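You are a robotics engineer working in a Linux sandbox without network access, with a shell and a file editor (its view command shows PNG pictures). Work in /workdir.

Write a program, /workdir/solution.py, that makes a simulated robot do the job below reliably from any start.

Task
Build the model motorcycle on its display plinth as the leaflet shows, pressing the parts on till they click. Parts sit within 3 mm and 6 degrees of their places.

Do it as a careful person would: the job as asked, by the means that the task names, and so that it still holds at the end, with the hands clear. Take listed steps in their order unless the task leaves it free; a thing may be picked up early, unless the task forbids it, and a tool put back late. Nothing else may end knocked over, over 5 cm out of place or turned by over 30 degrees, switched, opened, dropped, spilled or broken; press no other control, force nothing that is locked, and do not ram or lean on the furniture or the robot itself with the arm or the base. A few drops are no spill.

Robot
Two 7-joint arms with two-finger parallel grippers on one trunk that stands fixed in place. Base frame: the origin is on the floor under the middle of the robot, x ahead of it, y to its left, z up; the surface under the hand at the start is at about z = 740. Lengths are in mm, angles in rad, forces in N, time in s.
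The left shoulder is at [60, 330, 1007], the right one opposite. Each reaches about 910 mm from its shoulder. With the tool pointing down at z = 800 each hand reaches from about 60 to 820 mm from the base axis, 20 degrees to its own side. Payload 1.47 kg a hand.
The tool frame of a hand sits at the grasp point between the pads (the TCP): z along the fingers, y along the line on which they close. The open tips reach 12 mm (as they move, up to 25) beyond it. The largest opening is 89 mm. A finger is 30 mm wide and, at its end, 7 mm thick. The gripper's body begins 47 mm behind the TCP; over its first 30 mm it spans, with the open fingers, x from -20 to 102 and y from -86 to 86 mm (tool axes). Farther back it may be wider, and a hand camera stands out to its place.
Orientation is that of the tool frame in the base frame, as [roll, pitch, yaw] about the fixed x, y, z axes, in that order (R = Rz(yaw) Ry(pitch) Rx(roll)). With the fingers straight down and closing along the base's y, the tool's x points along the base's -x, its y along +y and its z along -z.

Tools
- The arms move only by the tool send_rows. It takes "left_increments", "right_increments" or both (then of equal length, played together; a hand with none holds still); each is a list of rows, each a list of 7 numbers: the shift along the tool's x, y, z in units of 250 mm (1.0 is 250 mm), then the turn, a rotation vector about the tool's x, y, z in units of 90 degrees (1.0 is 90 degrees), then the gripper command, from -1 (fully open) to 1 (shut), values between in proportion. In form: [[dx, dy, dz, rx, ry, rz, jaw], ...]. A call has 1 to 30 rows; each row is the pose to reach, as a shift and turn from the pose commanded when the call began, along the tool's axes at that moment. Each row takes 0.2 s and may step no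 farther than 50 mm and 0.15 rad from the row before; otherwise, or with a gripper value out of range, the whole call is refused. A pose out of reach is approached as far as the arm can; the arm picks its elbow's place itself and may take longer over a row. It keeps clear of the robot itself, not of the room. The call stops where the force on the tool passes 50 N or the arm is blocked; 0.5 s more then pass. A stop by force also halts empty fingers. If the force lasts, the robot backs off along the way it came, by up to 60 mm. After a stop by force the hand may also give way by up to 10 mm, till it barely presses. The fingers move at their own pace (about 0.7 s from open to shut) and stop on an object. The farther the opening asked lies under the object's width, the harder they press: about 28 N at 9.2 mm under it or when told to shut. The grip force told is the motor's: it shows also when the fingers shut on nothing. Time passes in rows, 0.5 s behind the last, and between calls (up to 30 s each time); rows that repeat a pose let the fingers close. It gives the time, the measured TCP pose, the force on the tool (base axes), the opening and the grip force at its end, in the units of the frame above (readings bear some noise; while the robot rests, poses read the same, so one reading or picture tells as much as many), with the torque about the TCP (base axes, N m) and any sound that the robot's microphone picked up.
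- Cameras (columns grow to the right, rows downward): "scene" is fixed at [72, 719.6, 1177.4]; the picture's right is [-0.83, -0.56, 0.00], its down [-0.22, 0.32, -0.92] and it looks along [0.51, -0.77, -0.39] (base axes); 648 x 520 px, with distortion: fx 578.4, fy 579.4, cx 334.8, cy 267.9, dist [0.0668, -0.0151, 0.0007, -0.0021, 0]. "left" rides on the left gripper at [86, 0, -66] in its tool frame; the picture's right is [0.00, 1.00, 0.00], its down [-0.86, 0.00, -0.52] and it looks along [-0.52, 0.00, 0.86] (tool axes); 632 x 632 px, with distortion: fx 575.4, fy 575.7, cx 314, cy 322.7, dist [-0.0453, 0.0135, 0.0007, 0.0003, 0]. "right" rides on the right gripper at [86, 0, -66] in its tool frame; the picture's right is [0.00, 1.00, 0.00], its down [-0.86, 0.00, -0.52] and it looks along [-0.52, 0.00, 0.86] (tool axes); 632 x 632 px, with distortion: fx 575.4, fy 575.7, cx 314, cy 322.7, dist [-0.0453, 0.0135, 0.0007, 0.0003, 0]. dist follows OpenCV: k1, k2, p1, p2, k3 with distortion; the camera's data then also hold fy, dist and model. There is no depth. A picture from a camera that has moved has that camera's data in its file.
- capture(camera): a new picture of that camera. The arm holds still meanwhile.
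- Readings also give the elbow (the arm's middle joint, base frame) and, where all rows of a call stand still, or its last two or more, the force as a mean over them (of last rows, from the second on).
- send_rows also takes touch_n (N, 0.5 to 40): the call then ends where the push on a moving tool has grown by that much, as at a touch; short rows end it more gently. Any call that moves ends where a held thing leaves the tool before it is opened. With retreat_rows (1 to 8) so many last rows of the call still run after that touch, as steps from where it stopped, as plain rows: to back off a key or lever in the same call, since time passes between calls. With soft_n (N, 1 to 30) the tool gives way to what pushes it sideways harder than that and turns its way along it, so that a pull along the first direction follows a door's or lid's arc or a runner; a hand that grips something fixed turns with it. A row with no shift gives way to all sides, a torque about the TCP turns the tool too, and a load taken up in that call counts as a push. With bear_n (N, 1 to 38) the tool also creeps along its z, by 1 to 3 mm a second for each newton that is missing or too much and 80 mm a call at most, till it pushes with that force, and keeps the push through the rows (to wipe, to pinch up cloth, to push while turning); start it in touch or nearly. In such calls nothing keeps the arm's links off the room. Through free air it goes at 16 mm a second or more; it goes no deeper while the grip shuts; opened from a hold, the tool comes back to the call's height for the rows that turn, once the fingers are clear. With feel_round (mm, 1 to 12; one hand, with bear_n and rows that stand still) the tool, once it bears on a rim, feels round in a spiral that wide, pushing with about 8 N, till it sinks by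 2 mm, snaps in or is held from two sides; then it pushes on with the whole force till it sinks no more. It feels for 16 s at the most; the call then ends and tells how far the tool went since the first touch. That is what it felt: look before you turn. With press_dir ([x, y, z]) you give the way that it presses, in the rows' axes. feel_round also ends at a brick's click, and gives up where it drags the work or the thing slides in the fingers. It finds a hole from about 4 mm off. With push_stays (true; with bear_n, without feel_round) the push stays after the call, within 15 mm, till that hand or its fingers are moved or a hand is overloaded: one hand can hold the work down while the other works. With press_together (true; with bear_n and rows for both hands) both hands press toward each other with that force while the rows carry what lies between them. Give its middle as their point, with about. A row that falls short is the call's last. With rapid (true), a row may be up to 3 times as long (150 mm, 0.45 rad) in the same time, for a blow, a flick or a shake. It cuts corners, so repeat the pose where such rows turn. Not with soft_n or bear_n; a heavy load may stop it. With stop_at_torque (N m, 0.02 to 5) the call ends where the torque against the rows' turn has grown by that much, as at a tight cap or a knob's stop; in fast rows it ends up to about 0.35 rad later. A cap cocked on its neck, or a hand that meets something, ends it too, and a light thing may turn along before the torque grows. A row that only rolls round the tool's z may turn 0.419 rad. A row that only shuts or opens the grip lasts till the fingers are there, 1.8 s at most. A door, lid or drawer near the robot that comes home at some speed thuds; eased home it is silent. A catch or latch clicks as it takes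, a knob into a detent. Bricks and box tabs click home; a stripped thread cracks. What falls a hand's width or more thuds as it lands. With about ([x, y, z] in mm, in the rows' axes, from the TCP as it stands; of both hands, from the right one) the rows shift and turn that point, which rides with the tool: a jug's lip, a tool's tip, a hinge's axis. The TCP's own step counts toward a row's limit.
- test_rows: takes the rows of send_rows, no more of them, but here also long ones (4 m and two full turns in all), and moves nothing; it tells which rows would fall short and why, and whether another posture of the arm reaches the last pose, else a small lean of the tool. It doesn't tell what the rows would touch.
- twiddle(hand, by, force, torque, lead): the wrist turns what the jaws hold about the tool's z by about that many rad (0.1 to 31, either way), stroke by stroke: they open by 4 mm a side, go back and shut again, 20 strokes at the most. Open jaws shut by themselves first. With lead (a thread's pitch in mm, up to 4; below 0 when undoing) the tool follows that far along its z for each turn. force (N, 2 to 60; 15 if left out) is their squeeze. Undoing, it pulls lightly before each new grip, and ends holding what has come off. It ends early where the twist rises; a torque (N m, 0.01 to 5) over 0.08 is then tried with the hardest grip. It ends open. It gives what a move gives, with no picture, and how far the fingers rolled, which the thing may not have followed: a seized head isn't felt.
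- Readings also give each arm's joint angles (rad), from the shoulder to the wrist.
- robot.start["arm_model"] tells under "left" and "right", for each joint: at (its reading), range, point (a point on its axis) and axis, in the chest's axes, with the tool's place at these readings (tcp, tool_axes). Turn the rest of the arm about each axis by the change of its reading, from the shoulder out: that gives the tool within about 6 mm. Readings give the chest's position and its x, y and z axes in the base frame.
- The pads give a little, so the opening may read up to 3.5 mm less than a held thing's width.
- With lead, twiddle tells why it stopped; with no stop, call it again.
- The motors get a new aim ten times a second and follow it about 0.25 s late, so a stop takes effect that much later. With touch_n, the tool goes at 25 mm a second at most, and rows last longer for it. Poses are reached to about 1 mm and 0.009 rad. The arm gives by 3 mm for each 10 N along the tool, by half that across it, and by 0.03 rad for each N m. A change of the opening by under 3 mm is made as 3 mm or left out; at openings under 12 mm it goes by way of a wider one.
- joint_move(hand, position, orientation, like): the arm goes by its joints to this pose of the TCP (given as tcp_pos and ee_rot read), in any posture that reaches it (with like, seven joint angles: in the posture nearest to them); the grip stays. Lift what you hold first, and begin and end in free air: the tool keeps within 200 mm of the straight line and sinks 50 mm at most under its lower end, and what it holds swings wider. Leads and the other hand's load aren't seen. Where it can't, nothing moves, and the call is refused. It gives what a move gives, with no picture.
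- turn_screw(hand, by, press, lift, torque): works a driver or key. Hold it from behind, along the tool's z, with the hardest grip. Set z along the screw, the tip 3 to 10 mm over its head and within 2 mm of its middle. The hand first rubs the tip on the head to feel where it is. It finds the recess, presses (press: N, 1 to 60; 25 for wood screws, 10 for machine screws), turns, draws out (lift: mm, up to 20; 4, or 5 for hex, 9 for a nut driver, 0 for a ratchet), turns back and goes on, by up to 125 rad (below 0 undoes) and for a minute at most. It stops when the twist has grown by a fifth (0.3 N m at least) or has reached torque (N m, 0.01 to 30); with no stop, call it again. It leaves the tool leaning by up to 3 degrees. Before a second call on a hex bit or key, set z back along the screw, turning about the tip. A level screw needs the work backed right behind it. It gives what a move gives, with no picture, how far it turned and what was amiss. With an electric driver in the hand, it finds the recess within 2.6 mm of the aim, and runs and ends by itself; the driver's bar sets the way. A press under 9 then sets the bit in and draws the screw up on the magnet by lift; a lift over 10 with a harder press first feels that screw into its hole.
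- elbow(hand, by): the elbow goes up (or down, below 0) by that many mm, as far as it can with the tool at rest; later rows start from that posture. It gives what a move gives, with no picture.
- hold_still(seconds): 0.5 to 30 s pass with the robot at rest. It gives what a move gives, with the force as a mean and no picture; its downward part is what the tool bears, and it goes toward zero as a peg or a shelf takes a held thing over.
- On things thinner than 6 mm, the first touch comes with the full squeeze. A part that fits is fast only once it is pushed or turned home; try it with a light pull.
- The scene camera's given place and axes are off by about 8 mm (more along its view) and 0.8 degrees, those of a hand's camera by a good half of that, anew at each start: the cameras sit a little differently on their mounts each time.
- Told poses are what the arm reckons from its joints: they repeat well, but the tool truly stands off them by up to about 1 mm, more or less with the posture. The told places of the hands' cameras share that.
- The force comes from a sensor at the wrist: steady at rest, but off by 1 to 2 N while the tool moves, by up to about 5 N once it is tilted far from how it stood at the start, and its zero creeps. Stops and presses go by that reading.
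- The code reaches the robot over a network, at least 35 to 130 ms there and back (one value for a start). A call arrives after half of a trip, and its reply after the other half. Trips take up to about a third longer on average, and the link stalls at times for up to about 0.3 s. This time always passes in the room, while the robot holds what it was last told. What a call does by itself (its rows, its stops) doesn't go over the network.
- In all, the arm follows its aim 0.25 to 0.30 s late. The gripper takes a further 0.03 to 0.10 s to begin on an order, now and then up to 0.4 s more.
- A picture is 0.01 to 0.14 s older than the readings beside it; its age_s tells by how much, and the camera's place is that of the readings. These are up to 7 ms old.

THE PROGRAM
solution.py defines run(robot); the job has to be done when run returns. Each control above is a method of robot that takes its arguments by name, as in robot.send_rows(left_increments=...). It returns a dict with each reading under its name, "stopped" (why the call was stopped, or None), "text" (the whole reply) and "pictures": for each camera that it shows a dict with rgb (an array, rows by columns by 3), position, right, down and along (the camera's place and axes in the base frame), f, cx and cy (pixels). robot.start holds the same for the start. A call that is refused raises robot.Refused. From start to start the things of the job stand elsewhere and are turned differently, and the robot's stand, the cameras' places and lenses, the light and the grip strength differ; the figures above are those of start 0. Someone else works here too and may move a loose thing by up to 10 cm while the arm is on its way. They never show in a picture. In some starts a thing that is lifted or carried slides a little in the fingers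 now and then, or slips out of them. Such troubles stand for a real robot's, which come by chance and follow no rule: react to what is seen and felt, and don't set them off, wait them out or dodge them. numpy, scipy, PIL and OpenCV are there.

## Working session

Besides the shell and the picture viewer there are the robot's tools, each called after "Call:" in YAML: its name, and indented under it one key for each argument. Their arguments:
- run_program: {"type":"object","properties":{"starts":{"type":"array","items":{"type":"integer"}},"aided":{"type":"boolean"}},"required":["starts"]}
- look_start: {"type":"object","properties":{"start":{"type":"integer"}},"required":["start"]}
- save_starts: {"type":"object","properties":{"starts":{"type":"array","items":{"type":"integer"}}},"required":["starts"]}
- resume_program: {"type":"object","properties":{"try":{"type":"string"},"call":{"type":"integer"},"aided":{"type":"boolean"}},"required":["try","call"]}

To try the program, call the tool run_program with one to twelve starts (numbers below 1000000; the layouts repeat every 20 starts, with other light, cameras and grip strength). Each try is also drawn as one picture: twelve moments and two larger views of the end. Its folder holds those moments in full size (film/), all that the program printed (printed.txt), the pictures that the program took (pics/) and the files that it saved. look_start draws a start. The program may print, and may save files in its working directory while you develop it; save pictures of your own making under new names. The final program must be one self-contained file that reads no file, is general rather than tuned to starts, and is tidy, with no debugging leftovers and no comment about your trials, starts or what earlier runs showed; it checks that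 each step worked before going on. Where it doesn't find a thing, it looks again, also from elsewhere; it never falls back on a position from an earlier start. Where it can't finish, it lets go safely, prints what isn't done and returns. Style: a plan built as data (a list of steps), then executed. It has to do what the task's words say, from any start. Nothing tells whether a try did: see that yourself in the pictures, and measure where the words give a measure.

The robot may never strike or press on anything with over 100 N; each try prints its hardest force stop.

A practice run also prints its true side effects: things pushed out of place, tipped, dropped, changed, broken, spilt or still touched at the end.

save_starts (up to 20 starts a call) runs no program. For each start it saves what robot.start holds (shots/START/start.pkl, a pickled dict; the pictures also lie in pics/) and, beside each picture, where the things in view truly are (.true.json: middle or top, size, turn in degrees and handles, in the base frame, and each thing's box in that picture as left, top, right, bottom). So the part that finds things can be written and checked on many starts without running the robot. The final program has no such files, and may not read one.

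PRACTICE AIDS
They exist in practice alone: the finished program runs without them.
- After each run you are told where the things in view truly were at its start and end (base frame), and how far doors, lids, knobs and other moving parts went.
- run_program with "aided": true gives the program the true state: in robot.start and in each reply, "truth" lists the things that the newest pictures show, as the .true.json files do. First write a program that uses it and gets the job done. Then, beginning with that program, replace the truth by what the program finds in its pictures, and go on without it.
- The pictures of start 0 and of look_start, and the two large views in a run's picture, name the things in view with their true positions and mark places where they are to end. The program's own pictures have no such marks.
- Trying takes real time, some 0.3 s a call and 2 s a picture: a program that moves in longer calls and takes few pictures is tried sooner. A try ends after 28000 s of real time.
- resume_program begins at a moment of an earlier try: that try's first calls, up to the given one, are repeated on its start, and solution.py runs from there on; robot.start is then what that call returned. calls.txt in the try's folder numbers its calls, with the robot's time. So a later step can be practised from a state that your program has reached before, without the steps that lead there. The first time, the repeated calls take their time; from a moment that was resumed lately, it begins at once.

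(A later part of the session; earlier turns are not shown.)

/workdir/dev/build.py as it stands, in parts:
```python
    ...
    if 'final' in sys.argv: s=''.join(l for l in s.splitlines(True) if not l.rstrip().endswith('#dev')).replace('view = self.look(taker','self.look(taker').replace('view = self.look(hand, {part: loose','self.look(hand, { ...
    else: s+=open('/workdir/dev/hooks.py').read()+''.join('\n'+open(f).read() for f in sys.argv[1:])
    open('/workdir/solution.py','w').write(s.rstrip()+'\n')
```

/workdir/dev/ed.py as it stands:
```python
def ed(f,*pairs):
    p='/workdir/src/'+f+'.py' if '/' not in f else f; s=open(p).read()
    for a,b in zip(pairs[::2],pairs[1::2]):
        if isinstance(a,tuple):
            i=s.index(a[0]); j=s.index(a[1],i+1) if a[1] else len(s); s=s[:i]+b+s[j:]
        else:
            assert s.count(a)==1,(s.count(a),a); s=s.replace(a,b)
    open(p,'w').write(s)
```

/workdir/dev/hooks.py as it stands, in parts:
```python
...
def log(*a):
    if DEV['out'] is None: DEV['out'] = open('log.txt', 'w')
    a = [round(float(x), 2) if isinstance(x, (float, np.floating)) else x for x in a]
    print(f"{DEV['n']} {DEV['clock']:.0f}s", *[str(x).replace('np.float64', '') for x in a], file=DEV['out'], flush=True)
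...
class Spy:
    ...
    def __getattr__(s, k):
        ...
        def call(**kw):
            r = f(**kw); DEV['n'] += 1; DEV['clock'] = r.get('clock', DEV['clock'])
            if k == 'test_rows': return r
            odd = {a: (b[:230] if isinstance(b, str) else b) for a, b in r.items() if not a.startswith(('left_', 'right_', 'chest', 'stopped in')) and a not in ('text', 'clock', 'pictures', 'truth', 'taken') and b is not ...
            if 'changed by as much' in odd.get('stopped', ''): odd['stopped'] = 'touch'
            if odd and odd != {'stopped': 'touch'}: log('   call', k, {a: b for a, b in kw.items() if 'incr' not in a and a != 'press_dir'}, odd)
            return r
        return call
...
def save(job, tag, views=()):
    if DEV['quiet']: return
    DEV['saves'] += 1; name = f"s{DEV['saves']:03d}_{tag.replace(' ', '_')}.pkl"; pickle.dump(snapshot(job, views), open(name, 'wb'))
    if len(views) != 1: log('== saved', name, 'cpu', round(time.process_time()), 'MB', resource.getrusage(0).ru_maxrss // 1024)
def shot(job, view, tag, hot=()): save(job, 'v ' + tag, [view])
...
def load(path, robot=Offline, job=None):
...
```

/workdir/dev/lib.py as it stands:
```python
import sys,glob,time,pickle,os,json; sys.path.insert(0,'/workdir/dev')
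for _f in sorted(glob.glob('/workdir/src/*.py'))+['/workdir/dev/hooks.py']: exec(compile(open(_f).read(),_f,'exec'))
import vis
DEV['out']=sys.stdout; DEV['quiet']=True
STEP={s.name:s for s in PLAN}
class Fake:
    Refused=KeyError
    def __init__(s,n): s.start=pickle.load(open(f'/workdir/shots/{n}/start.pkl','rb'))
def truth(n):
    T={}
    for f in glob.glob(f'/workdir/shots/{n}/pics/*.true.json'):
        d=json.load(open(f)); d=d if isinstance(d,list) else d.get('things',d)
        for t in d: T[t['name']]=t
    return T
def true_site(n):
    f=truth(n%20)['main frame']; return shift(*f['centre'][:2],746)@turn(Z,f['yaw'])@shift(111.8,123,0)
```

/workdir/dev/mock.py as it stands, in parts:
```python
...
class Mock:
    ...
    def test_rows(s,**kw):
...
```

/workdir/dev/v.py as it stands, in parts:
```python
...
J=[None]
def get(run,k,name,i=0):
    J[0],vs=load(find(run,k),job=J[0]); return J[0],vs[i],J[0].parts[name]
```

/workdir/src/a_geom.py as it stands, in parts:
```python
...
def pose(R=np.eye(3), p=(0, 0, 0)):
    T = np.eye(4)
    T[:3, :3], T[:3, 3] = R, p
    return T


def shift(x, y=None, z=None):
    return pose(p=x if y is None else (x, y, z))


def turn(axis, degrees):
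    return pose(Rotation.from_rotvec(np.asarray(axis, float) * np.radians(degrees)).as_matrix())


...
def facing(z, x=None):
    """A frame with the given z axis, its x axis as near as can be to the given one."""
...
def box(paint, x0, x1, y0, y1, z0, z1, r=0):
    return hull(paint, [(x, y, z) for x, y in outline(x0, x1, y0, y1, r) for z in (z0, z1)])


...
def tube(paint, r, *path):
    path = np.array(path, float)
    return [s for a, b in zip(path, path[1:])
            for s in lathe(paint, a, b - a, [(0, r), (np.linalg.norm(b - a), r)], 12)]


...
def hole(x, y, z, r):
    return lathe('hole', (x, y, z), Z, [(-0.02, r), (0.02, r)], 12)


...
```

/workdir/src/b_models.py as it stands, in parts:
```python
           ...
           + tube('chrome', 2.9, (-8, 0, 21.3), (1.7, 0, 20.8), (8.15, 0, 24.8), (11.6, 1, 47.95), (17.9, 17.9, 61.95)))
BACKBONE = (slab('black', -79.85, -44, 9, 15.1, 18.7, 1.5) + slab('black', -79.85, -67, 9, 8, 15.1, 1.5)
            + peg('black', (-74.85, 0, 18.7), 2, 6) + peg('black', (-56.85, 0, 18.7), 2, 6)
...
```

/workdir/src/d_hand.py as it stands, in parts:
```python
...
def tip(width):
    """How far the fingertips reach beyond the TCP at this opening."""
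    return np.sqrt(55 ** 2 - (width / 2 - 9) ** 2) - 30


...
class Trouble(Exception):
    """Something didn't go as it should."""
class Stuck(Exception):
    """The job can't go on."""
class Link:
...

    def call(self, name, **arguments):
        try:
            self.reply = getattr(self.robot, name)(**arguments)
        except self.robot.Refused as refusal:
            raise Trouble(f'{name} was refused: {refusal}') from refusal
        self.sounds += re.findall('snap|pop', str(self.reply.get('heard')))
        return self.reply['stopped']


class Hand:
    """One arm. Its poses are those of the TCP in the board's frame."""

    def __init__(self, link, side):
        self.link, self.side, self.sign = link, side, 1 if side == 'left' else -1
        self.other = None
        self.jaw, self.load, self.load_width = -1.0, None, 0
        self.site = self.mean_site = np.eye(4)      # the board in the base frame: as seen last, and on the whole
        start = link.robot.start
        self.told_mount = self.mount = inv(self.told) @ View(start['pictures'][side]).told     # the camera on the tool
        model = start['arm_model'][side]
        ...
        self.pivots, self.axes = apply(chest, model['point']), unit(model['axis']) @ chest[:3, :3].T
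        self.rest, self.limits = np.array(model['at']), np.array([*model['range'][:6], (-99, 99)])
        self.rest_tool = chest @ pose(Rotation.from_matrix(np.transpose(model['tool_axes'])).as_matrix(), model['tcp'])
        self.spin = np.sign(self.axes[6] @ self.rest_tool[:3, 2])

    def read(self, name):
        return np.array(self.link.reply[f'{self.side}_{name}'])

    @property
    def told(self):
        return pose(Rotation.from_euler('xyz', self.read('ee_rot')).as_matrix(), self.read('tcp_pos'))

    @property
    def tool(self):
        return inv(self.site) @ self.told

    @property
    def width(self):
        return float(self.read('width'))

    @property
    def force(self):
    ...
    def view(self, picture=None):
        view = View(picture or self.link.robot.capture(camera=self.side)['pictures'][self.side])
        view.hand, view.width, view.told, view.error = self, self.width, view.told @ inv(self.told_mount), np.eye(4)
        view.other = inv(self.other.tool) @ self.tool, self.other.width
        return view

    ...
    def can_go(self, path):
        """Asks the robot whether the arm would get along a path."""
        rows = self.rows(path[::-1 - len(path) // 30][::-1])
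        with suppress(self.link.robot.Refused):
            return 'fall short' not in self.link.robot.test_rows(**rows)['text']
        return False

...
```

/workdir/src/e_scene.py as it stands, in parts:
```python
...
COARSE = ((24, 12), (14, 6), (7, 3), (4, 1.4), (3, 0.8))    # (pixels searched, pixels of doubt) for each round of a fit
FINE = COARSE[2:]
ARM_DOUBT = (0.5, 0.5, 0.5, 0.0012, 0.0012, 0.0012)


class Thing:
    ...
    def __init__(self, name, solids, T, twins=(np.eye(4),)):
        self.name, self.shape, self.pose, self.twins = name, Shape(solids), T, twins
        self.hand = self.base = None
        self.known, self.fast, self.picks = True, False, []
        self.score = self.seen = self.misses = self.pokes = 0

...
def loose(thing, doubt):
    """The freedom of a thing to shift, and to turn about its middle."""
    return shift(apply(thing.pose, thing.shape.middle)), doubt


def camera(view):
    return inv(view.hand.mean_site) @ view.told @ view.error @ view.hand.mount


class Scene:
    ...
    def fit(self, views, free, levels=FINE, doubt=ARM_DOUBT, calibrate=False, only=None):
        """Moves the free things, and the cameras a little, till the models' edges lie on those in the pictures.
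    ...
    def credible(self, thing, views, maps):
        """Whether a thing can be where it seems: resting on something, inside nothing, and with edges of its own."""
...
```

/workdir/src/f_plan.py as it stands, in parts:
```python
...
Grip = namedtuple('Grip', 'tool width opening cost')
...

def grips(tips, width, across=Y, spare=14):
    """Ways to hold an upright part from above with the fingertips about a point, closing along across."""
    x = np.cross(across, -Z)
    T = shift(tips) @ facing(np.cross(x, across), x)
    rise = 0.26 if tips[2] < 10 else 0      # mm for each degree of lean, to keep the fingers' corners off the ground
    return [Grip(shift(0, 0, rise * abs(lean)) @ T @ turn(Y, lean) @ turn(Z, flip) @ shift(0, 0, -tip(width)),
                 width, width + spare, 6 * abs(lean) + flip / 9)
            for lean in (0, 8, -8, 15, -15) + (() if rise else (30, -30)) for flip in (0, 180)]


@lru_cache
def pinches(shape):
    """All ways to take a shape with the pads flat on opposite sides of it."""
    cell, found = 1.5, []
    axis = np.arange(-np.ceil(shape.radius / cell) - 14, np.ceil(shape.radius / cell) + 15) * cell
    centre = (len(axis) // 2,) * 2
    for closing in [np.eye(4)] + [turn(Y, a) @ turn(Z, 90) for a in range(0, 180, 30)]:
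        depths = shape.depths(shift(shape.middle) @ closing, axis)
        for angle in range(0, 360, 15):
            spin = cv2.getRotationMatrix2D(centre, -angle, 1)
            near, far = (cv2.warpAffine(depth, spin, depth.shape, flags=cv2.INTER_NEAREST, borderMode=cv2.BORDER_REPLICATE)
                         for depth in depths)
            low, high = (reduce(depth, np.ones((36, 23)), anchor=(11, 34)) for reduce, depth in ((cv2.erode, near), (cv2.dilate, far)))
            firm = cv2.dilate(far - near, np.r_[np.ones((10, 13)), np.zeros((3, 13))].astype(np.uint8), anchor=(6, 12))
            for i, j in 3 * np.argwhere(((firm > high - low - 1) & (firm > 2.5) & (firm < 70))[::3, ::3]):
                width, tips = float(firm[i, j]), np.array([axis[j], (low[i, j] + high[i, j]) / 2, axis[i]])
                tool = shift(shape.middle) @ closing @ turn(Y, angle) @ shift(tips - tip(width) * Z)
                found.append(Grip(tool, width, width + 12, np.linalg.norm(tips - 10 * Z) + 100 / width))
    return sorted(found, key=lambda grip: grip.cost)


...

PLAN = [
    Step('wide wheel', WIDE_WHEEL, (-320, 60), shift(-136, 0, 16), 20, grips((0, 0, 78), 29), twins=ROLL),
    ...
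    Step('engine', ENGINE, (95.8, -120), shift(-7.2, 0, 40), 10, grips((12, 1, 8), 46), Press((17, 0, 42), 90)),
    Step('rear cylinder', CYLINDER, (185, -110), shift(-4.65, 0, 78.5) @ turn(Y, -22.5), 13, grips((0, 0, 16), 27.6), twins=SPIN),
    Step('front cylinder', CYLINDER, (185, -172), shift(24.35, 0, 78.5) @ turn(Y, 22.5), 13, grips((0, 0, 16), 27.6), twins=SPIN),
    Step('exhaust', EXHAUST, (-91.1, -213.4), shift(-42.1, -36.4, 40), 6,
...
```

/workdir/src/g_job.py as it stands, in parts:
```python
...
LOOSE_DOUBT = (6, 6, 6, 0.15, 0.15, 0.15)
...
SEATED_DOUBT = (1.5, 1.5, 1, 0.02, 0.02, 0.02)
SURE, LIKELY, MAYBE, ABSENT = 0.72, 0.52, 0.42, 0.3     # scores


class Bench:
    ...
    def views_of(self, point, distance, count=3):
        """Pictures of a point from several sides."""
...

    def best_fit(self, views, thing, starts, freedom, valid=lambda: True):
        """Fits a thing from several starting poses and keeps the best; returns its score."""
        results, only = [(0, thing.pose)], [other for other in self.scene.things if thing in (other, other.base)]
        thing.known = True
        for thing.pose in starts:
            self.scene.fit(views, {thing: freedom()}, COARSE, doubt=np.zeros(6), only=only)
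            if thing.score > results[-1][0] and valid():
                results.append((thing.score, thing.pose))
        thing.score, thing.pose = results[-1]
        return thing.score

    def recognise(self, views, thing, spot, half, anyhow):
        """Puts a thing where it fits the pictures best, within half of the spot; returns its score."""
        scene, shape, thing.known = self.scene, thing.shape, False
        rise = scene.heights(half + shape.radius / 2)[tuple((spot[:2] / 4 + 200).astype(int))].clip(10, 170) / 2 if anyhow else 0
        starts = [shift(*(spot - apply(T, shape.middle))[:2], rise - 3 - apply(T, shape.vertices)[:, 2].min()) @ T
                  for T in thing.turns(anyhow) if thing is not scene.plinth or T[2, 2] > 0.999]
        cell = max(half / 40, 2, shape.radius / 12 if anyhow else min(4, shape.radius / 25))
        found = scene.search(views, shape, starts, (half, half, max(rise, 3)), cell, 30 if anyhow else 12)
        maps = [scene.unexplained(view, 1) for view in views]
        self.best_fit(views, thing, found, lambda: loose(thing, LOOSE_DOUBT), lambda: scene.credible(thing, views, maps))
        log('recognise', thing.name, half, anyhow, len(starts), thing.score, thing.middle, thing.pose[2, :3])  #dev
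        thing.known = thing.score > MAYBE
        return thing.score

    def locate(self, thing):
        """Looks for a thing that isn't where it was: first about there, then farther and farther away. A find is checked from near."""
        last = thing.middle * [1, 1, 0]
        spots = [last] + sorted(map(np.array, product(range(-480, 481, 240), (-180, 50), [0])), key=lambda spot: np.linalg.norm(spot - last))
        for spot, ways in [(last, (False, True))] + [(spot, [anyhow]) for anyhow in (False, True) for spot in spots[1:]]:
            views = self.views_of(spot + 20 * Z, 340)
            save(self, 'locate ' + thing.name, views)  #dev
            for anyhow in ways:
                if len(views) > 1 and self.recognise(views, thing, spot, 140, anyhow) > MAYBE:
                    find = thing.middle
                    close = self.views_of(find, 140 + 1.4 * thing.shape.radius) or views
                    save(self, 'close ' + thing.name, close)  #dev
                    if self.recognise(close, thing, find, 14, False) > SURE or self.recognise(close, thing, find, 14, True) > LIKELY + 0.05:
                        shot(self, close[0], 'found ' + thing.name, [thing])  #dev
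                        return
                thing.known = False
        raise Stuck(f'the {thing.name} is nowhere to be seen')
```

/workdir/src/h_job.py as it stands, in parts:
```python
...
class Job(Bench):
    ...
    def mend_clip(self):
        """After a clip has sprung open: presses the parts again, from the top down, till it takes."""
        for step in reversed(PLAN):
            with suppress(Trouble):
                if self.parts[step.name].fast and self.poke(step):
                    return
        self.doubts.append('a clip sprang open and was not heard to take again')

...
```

View /tmp/a.png

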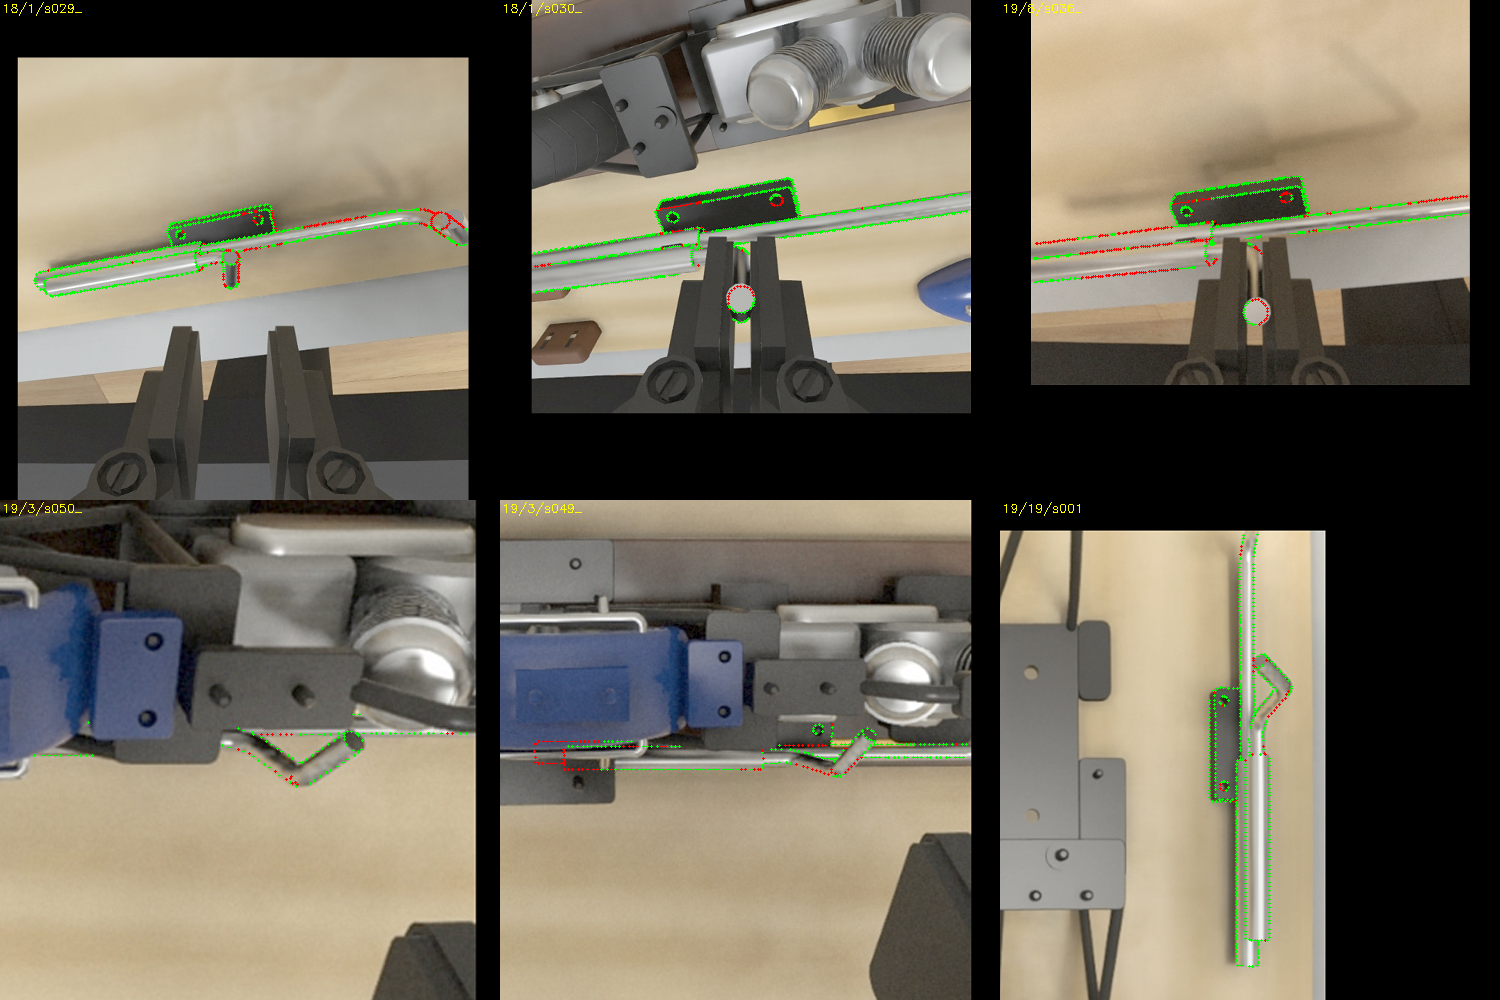

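```bash
cd /workdir && grep -n "TANK = \|PANNIER = \|CYLINDER = \|SADDLE = " -A3 src/b_models.py | cut -c1-150 | head -24
```

```text
61:CYLINDER = (disc('black', 0, 32, 9.8) + hole(0, 0, 0, 3.4) + disc('alloy', 2.35, 3.35, 12.2) + disc('alloy', 31.6, 32.6, 13.9)
62-            + [s for k in range(1, 11) for s in disc('fins', 2.35 + 2.66 * k, 3.35 + 2.66 * k, 12.2 if k < 7 else 13.9)]
63-            + lathe('chrome', (0, 0, 0), Z, [(32.6, 12.5), (35.9, 12.1), (37.9, 10.8), (39.4, 8)], 24))
64-EXHAUST = (box('black', -23.8, 25.8, -4.9, 12.2, 0, 6.3, 1.5) + hole(-18.05, 8.1, 6.3, 2.1) + hole(20, 8.1, 6.3, 2.1)
--
83:SADDLE = rounded('leather', [(-28.4, 5), (-27.55, 13.8), (-22.9, 21.5), (-17.4, 24.7), (-9, 25.05), (-1, 24.2), (7, 20.6),
84-                             (22.6, 11), (26.45, 6.9), (27.8, 2)],
85-                 [(0, 1, 1, 0), (7, 1, 1, 0), (10, 0.95, 0.95, 0), (12.3, 0.8, 0.8, 0)]) + hole(2, 0, 0, 2.2) + hole(20, 0, 0, 2.2)
86:TANK = (rounded('blue', [(-40.9, 5), (-39.2, 8.4), (-33.5, 13.6), (-26, 17.7), (-17, 21.9), (-6, 26), (6, 26.9), (17.5, 27),
87-                         (27, 24.5), (35.9, 19.9), (40, 11.2), (41, 3)],
88-                [(0, 1.03, 1.01, 0), (7, 1, 1, 0), (13.6, 0.937, 0.972, 2.2), (20.5, 0.782, 0.837, 3.9), (24, 0.605, 0.644, 7),
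89-                 (25.5, 0.3, 0.25, 9)])
--
107:PANNIER = (slab('leather', -28.1, 28.1, 9.5, 0, 28, 4.4) + cushion('leather', -28.4, 28.4, 10.2, 27.9, 38.2, 5, 8, 0.3)
108-           + ends(hole(16, 0, 0, 2.2) + pair(box('strap', 11.8, 16.15, 9, 9.9, 12.1, 32.2) + box('chrome', 11.1, 16.9, 9, 10.4, 17.2, 21.25))))
109-PAD = cushion('leather', -24, 24, 16, 0, 12, 8, 5.4, 0.6) + ends(hole(11, 0, 0, 2.2))
110-
```

```bash
cd /workdir/dev && cp -r ../src /tmp/src_019 && python - <<'E'
from ed import ed
ed('b_models',("EXHAUST = ","BACKBONE ="),"""EXHAUST = (box('black', -23.6, 26, -4.05, 11.8, 0, 6.5, 1.5) + hole(-17.8, 7.7, 6.5, 2.1) + hole(20.2, 7.7, 6.5, 2.1)
           + tube('chrome', 4.65, (-97.3, -0.4, 11.9), (-7.7, -0.4, 11.9)) + tube('chrome', 4.65, (-85.75, -0.4, 21.4), (-7.8, -0.4, 21.4))
           + tube('chrome', 2.8, (-9, -0.4, 11.9), (80, -0.3, 12.5), (88.7, 0.2, 17.6), (93.8, 2.7, 45.9), (82.9, 16.9, 60.15))
           + tube('chrome', 2.8, (-9, -0.4, 21.4), (2.1, 0.2, 20.8), (8.1, -0.2, 24.65), (12.2, 2.3, 50.2), (18.2, 17.8, 62.4)))
""")
ed('e_scene',"""    @property
    def middle(self):""","""    @property
    def evidence(self):
        return max(0.01, self.score - ABSENT) * np.sqrt(self.seen)

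    @property
    def middle(self):""",
"ARM_DOUBT = (0.5, 0.5, 0.5, 0.0012, 0.0012, 0.0012)\n","ARM_DOUBT = (0.5, 0.5, 0.5, 0.0012, 0.0012, 0.0012)\nSURE, LIKELY, MAYBE, ABSENT = 0.72, 0.52, 0.42, 0.3         # scores of a fit\n",
"self.known, self.fast, self.picks = True, False, []","self.known, self.fast, self.balks, self.picks = True, False, False, []")
ed('g_job',"SURE, LIKELY, MAYBE, ABSENT = 0.72, 0.52, 0.42, 0.3     # scores\n","",
("    def best_fit","    def recognise"),'''    def best_fit(self, views, thing, starts, freedom, odds=lambda: 1):
        """Fits a thing from several starting poses and keeps the best, weighted by its odds (0 to 1); returns its merit."""
        best, only = (0, 0, 0, thing.pose), [other for other in self.scene.things if thing in (other, other.base)]
        fins = [shift(0, 0, 2.66 * k) for k in (-2, -1, 1, 2)] if 'fins' in thing.shape.paints else []
        thing.known = True
        for k, T in enumerate(starts + fins):
            thing.pose, levels = (T, COARSE) if k < len(starts) else (best[3] @ T, FINE)
            self.scene.fit(views, {thing: freedom()}, levels, doubt=np.zeros(6), only=only)
            if thing.evidence > best[0] and (merit := thing.evidence * odds()) > best[0]:
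                best = merit, thing.score, thing.seen, thing.pose
        merit, thing.score, thing.seen, thing.pose = best
        return merit

''',
"lambda: loose(thing, LOOSE_DOUBT), lambda: scene.credible(thing, views, maps))","lambda: loose(thing, LOOSE_DOUBT),\n                      lambda: scene.credible(thing, views, maps) * (1 if thing.pose[2, 2] > 0.99 else 0.93))",
("        for spot, ways in [(last",None),'''        best = LIKELY, None
        for spot, ways in [(last, (False, True))] + [(spot, [anyhow]) for anyhow in (False, True) for spot in spots[1:]]:
            views = self.views_of(spot + 20 * Z, 340)
            save(self, 'locate ' + thing.name, views)  #dev
            for anyhow in ways:
                if len(views) > 1 and self.recognise(views, thing, spot, 140, anyhow) > MAYBE:
                    find = thing.middle
                    close = self.views_of(find, 140 + 1.4 * thing.shape.radius) or views
                    save(self, 'close ' + thing.name, close)  #dev
                    for in_any_way in (False, True):
                        if self.recognise(close, thing, find, 14, in_any_way) > SURE:
                            shot(self, close[0], 'found ' + thing.name, [thing])  #dev
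                            return
                        best = max(best, (thing.score, thing.pose), key=lambda entry: entry[0])
                thing.known = False
            if best[1] is not None and (best[0] > LIKELY + 0.1 or spot is spots[-1]):
                thing.pose, thing.known = best[1], True
                log('recognised at last', best[0])  #dev
                return
        raise Stuck(f'the {thing.name} is nowhere to be seen')

''')
ed('d_hand',("    def call(self, name","\n\nclass Hand"),'''    def ask(self, name, **arguments):
        try:
            reply = getattr(self.robot, name)(**arguments)
        except self.robot.Refused as refusal:
            raise Trouble(f'{name} was refused: {refusal}') from refusal
        self.sounds += re.findall('snap|pop', str(reply.get('heard')))
        return reply

    def call(self, name, **arguments):
        """Moves the robot; returns why it was stopped, if it was."""
        self.reply = self.ask(name, **arguments)
        return self.reply['stopped']

    def clicks(self, since):
        """How many more clips have taken than sprung open after so many sounds."""
        return self.sounds[since:].count('snap') - self.sounds[since:].count('pop')
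''',"self.link.robot.capture(camera=self.side)","self.link.ask('capture', camera=self.side)",
"""        with suppress(self.link.robot.Refused):
            return 'fall short' not in self.link.robot.test_rows(**rows)['text']""","""        with suppress(Trouble):
            return 'fall short' not in self.link.ask('test_rows', **rows)['text']""")
ed('f_plan',("def grips(","@lru_cache"),'''def grips(tips, width, across=Y, spare=14, leans=(0, 8, 15, 30), beyond=0):
    """Ways to hold an upright part from above with the fingertips at or beyond a point, closing along across."""
    x = np.cross(across, -Z)
    T = shift(tips) @ facing(np.cross(x, across), x)
    rise = 0.26 if tips[2] < 10 else 0      # mm for each degree of lean, to keep the fingers' corners off the ground
    return [Grip(shift(0, 0, rise * lean) @ T @ turn(Y, tilt) @ turn(Z, flip) @ shift(0, 0, beyond - tip(width)),
                 width, width + spare, 6 * lean + flip / 9)
            for lean in leans if rise * lean < 5 for tilt in sorted({lean, -lean}) for flip in (0, 180)]


''',
("            low, high = (reduce","    return sorted(found"),'''            low, high = between_pads(near, far)
            rocked = [0.97 * np.diff(between_pads(near + ramp, far + ramp), axis=0)[0] - (high - low) for ramp in ramps]
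            firm = cv2.dilate(far - near, np.r_[np.ones((10, 13)), np.zeros((3, 13))].astype(np.uint8), anchor=(6, 12))
            steady, broad = np.min(rocked, 0) > -0.4, np.mean(rocked, 0)
            for i, j in 3 * np.argwhere((steady & (firm > high - low - 1) & (firm > 2.5) & (firm < 70))[::3, ::3]):
                width, tips = float(firm[i, j]), np.array([axis[j], (low[i, j] + high[i, j]) / 2, axis[i]])
                tool = shift(shape.middle) @ closing @ turn(Y, angle) @ shift(tips - tip(width) * Z)
                found.append(Grip(tool, width, width + 12, np.linalg.norm(tips - 10 * Z) + 100 / width + 20 / (1 + broad[i, j])))
''',
"""    centre = (len(axis) // 2,) * 2
""","""    centre, pad = (len(axis) // 2,) * 2, np.ones((36, 23))
    ramps = [np.float32(slope * ramp) for slope in (0.25, -0.25) for ramp in (axis[None], axis[:, None])]

    def between_pads(near, far):
        return cv2.erode(near, pad, anchor=(11, 34)), cv2.dilate(far, pad, anchor=(11, 34))

""","All ways to take a shape with the pads flat on opposite sides of it.","All ways to take a shape between the pads that don't let it twist out of them.",
"PLAN = [","ROUND_GRIPS = grips((0, 0, 16), 27.6, leans=(0, 8, 15)) + grips((0, 0, 21), 27.6, leans=(30, 45, 58, 66, 75), beyond=3)\n\nPLAN = [",
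"turn(Y, -22.5), 13, grips((0, 0, 16), 27.6)","turn(Y, -22.5), 13, ROUND_GRIPS","turn(Y, 22.5), 13, grips((0, 0, 16), 27.6)","turn(Y, 22.5), 13, ROUND_GRIPS")
ed('/workdir/dev/hooks.py',"            if k == 'test_rows': return r\n","            if k == 'test_rows':\n                if 'fall short' in r['text']: log('   short', list(kw)[0][:5], len(list(kw.values())[0]), r['text'].replace('\\n', ' ')[:330])\n                return r\n","'stopped in')","'stopped in', 'stops so far')")
E
cat > t.py <<'E'
from v import *
for run,name,ks in (('019_start0','rear cylinder',(3,8,9,44,46,49,55,58,59)),('019_start2','right pannier',(97,98))):
  for k in ks:
    J[0],vs=load(find(run,k),job=J[0]); job=J[0]; p=job.parts[name]; c=camera(vs[0]); close='close' in find(run,k)
    spot=p.middle if close else (c[:3,3]+c[:3,2]*(20-c[2,3])/c[2,2])*[1,1,0]
    t=time.time(); job.recognise(vs,p,spot,14 if close else 140,k in (58,59)); print(k,p.seen,round(time.time()-t))
E
python t.py
```

```text
54 0s recognise rear cylinder 140 False 150 0.04 [ 184.02 -109.12   12.17] [-0.   -0.03  1.  ]
3 329 3
148 0s recognise rear cylinder 140 False 150 0 [ 187.03 -171.58   15.43] [ 0.22 -0.02 -0.97]
8 0 3
161 0s recognise rear cylinder 14 False 150 0.48 [ 462.21 -205.16    5.33] [-0.8   0.6  -0.05]
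9 2286 3
375 0s recognise rear cylinder 140 False 150 0.32 [-163.66 -216.38    7.76] [-0.94  0.1  -0.32]
44 769 3
401 0s recognise rear cylinder 140 False 150 0.65 [-274.71  -53.39   19.48] [ 0.04 -0.12  0.99]
46 167 3
460 0s recognise rear cylinder 140 False 150 0.65 [ 186.68 -171.79   16.64] [ 0.01  0.21 -0.98]
49 144 3
565 0s recognise rear cylinder 140 False 150 0.46 [-374.92  -52.85   11.93] [-0.01  0.07 -1.  ]
55 258 3
621 0s recognise rear cylinder 140 True 289 0.59 [-106.08  -34.22   78.21] [ 0.11 -0.89 -0.44]
58 387 12
651 0s recognise rear cylinder 14 True 289 0.49 [  1.81 -30.43  92.55] [-0.34 -0.41  0.85]
59 289 2
553 0s recognise right pannier 140 False 240 0.77 [-361.79 -144.67   18.43] [0. 0. 1.]
97 368 2
562 0s recognise right pannier 14 False 240 0.76 [-361.74 -144.44   18.74] [-0.  0.  1.]
98 570 2
```

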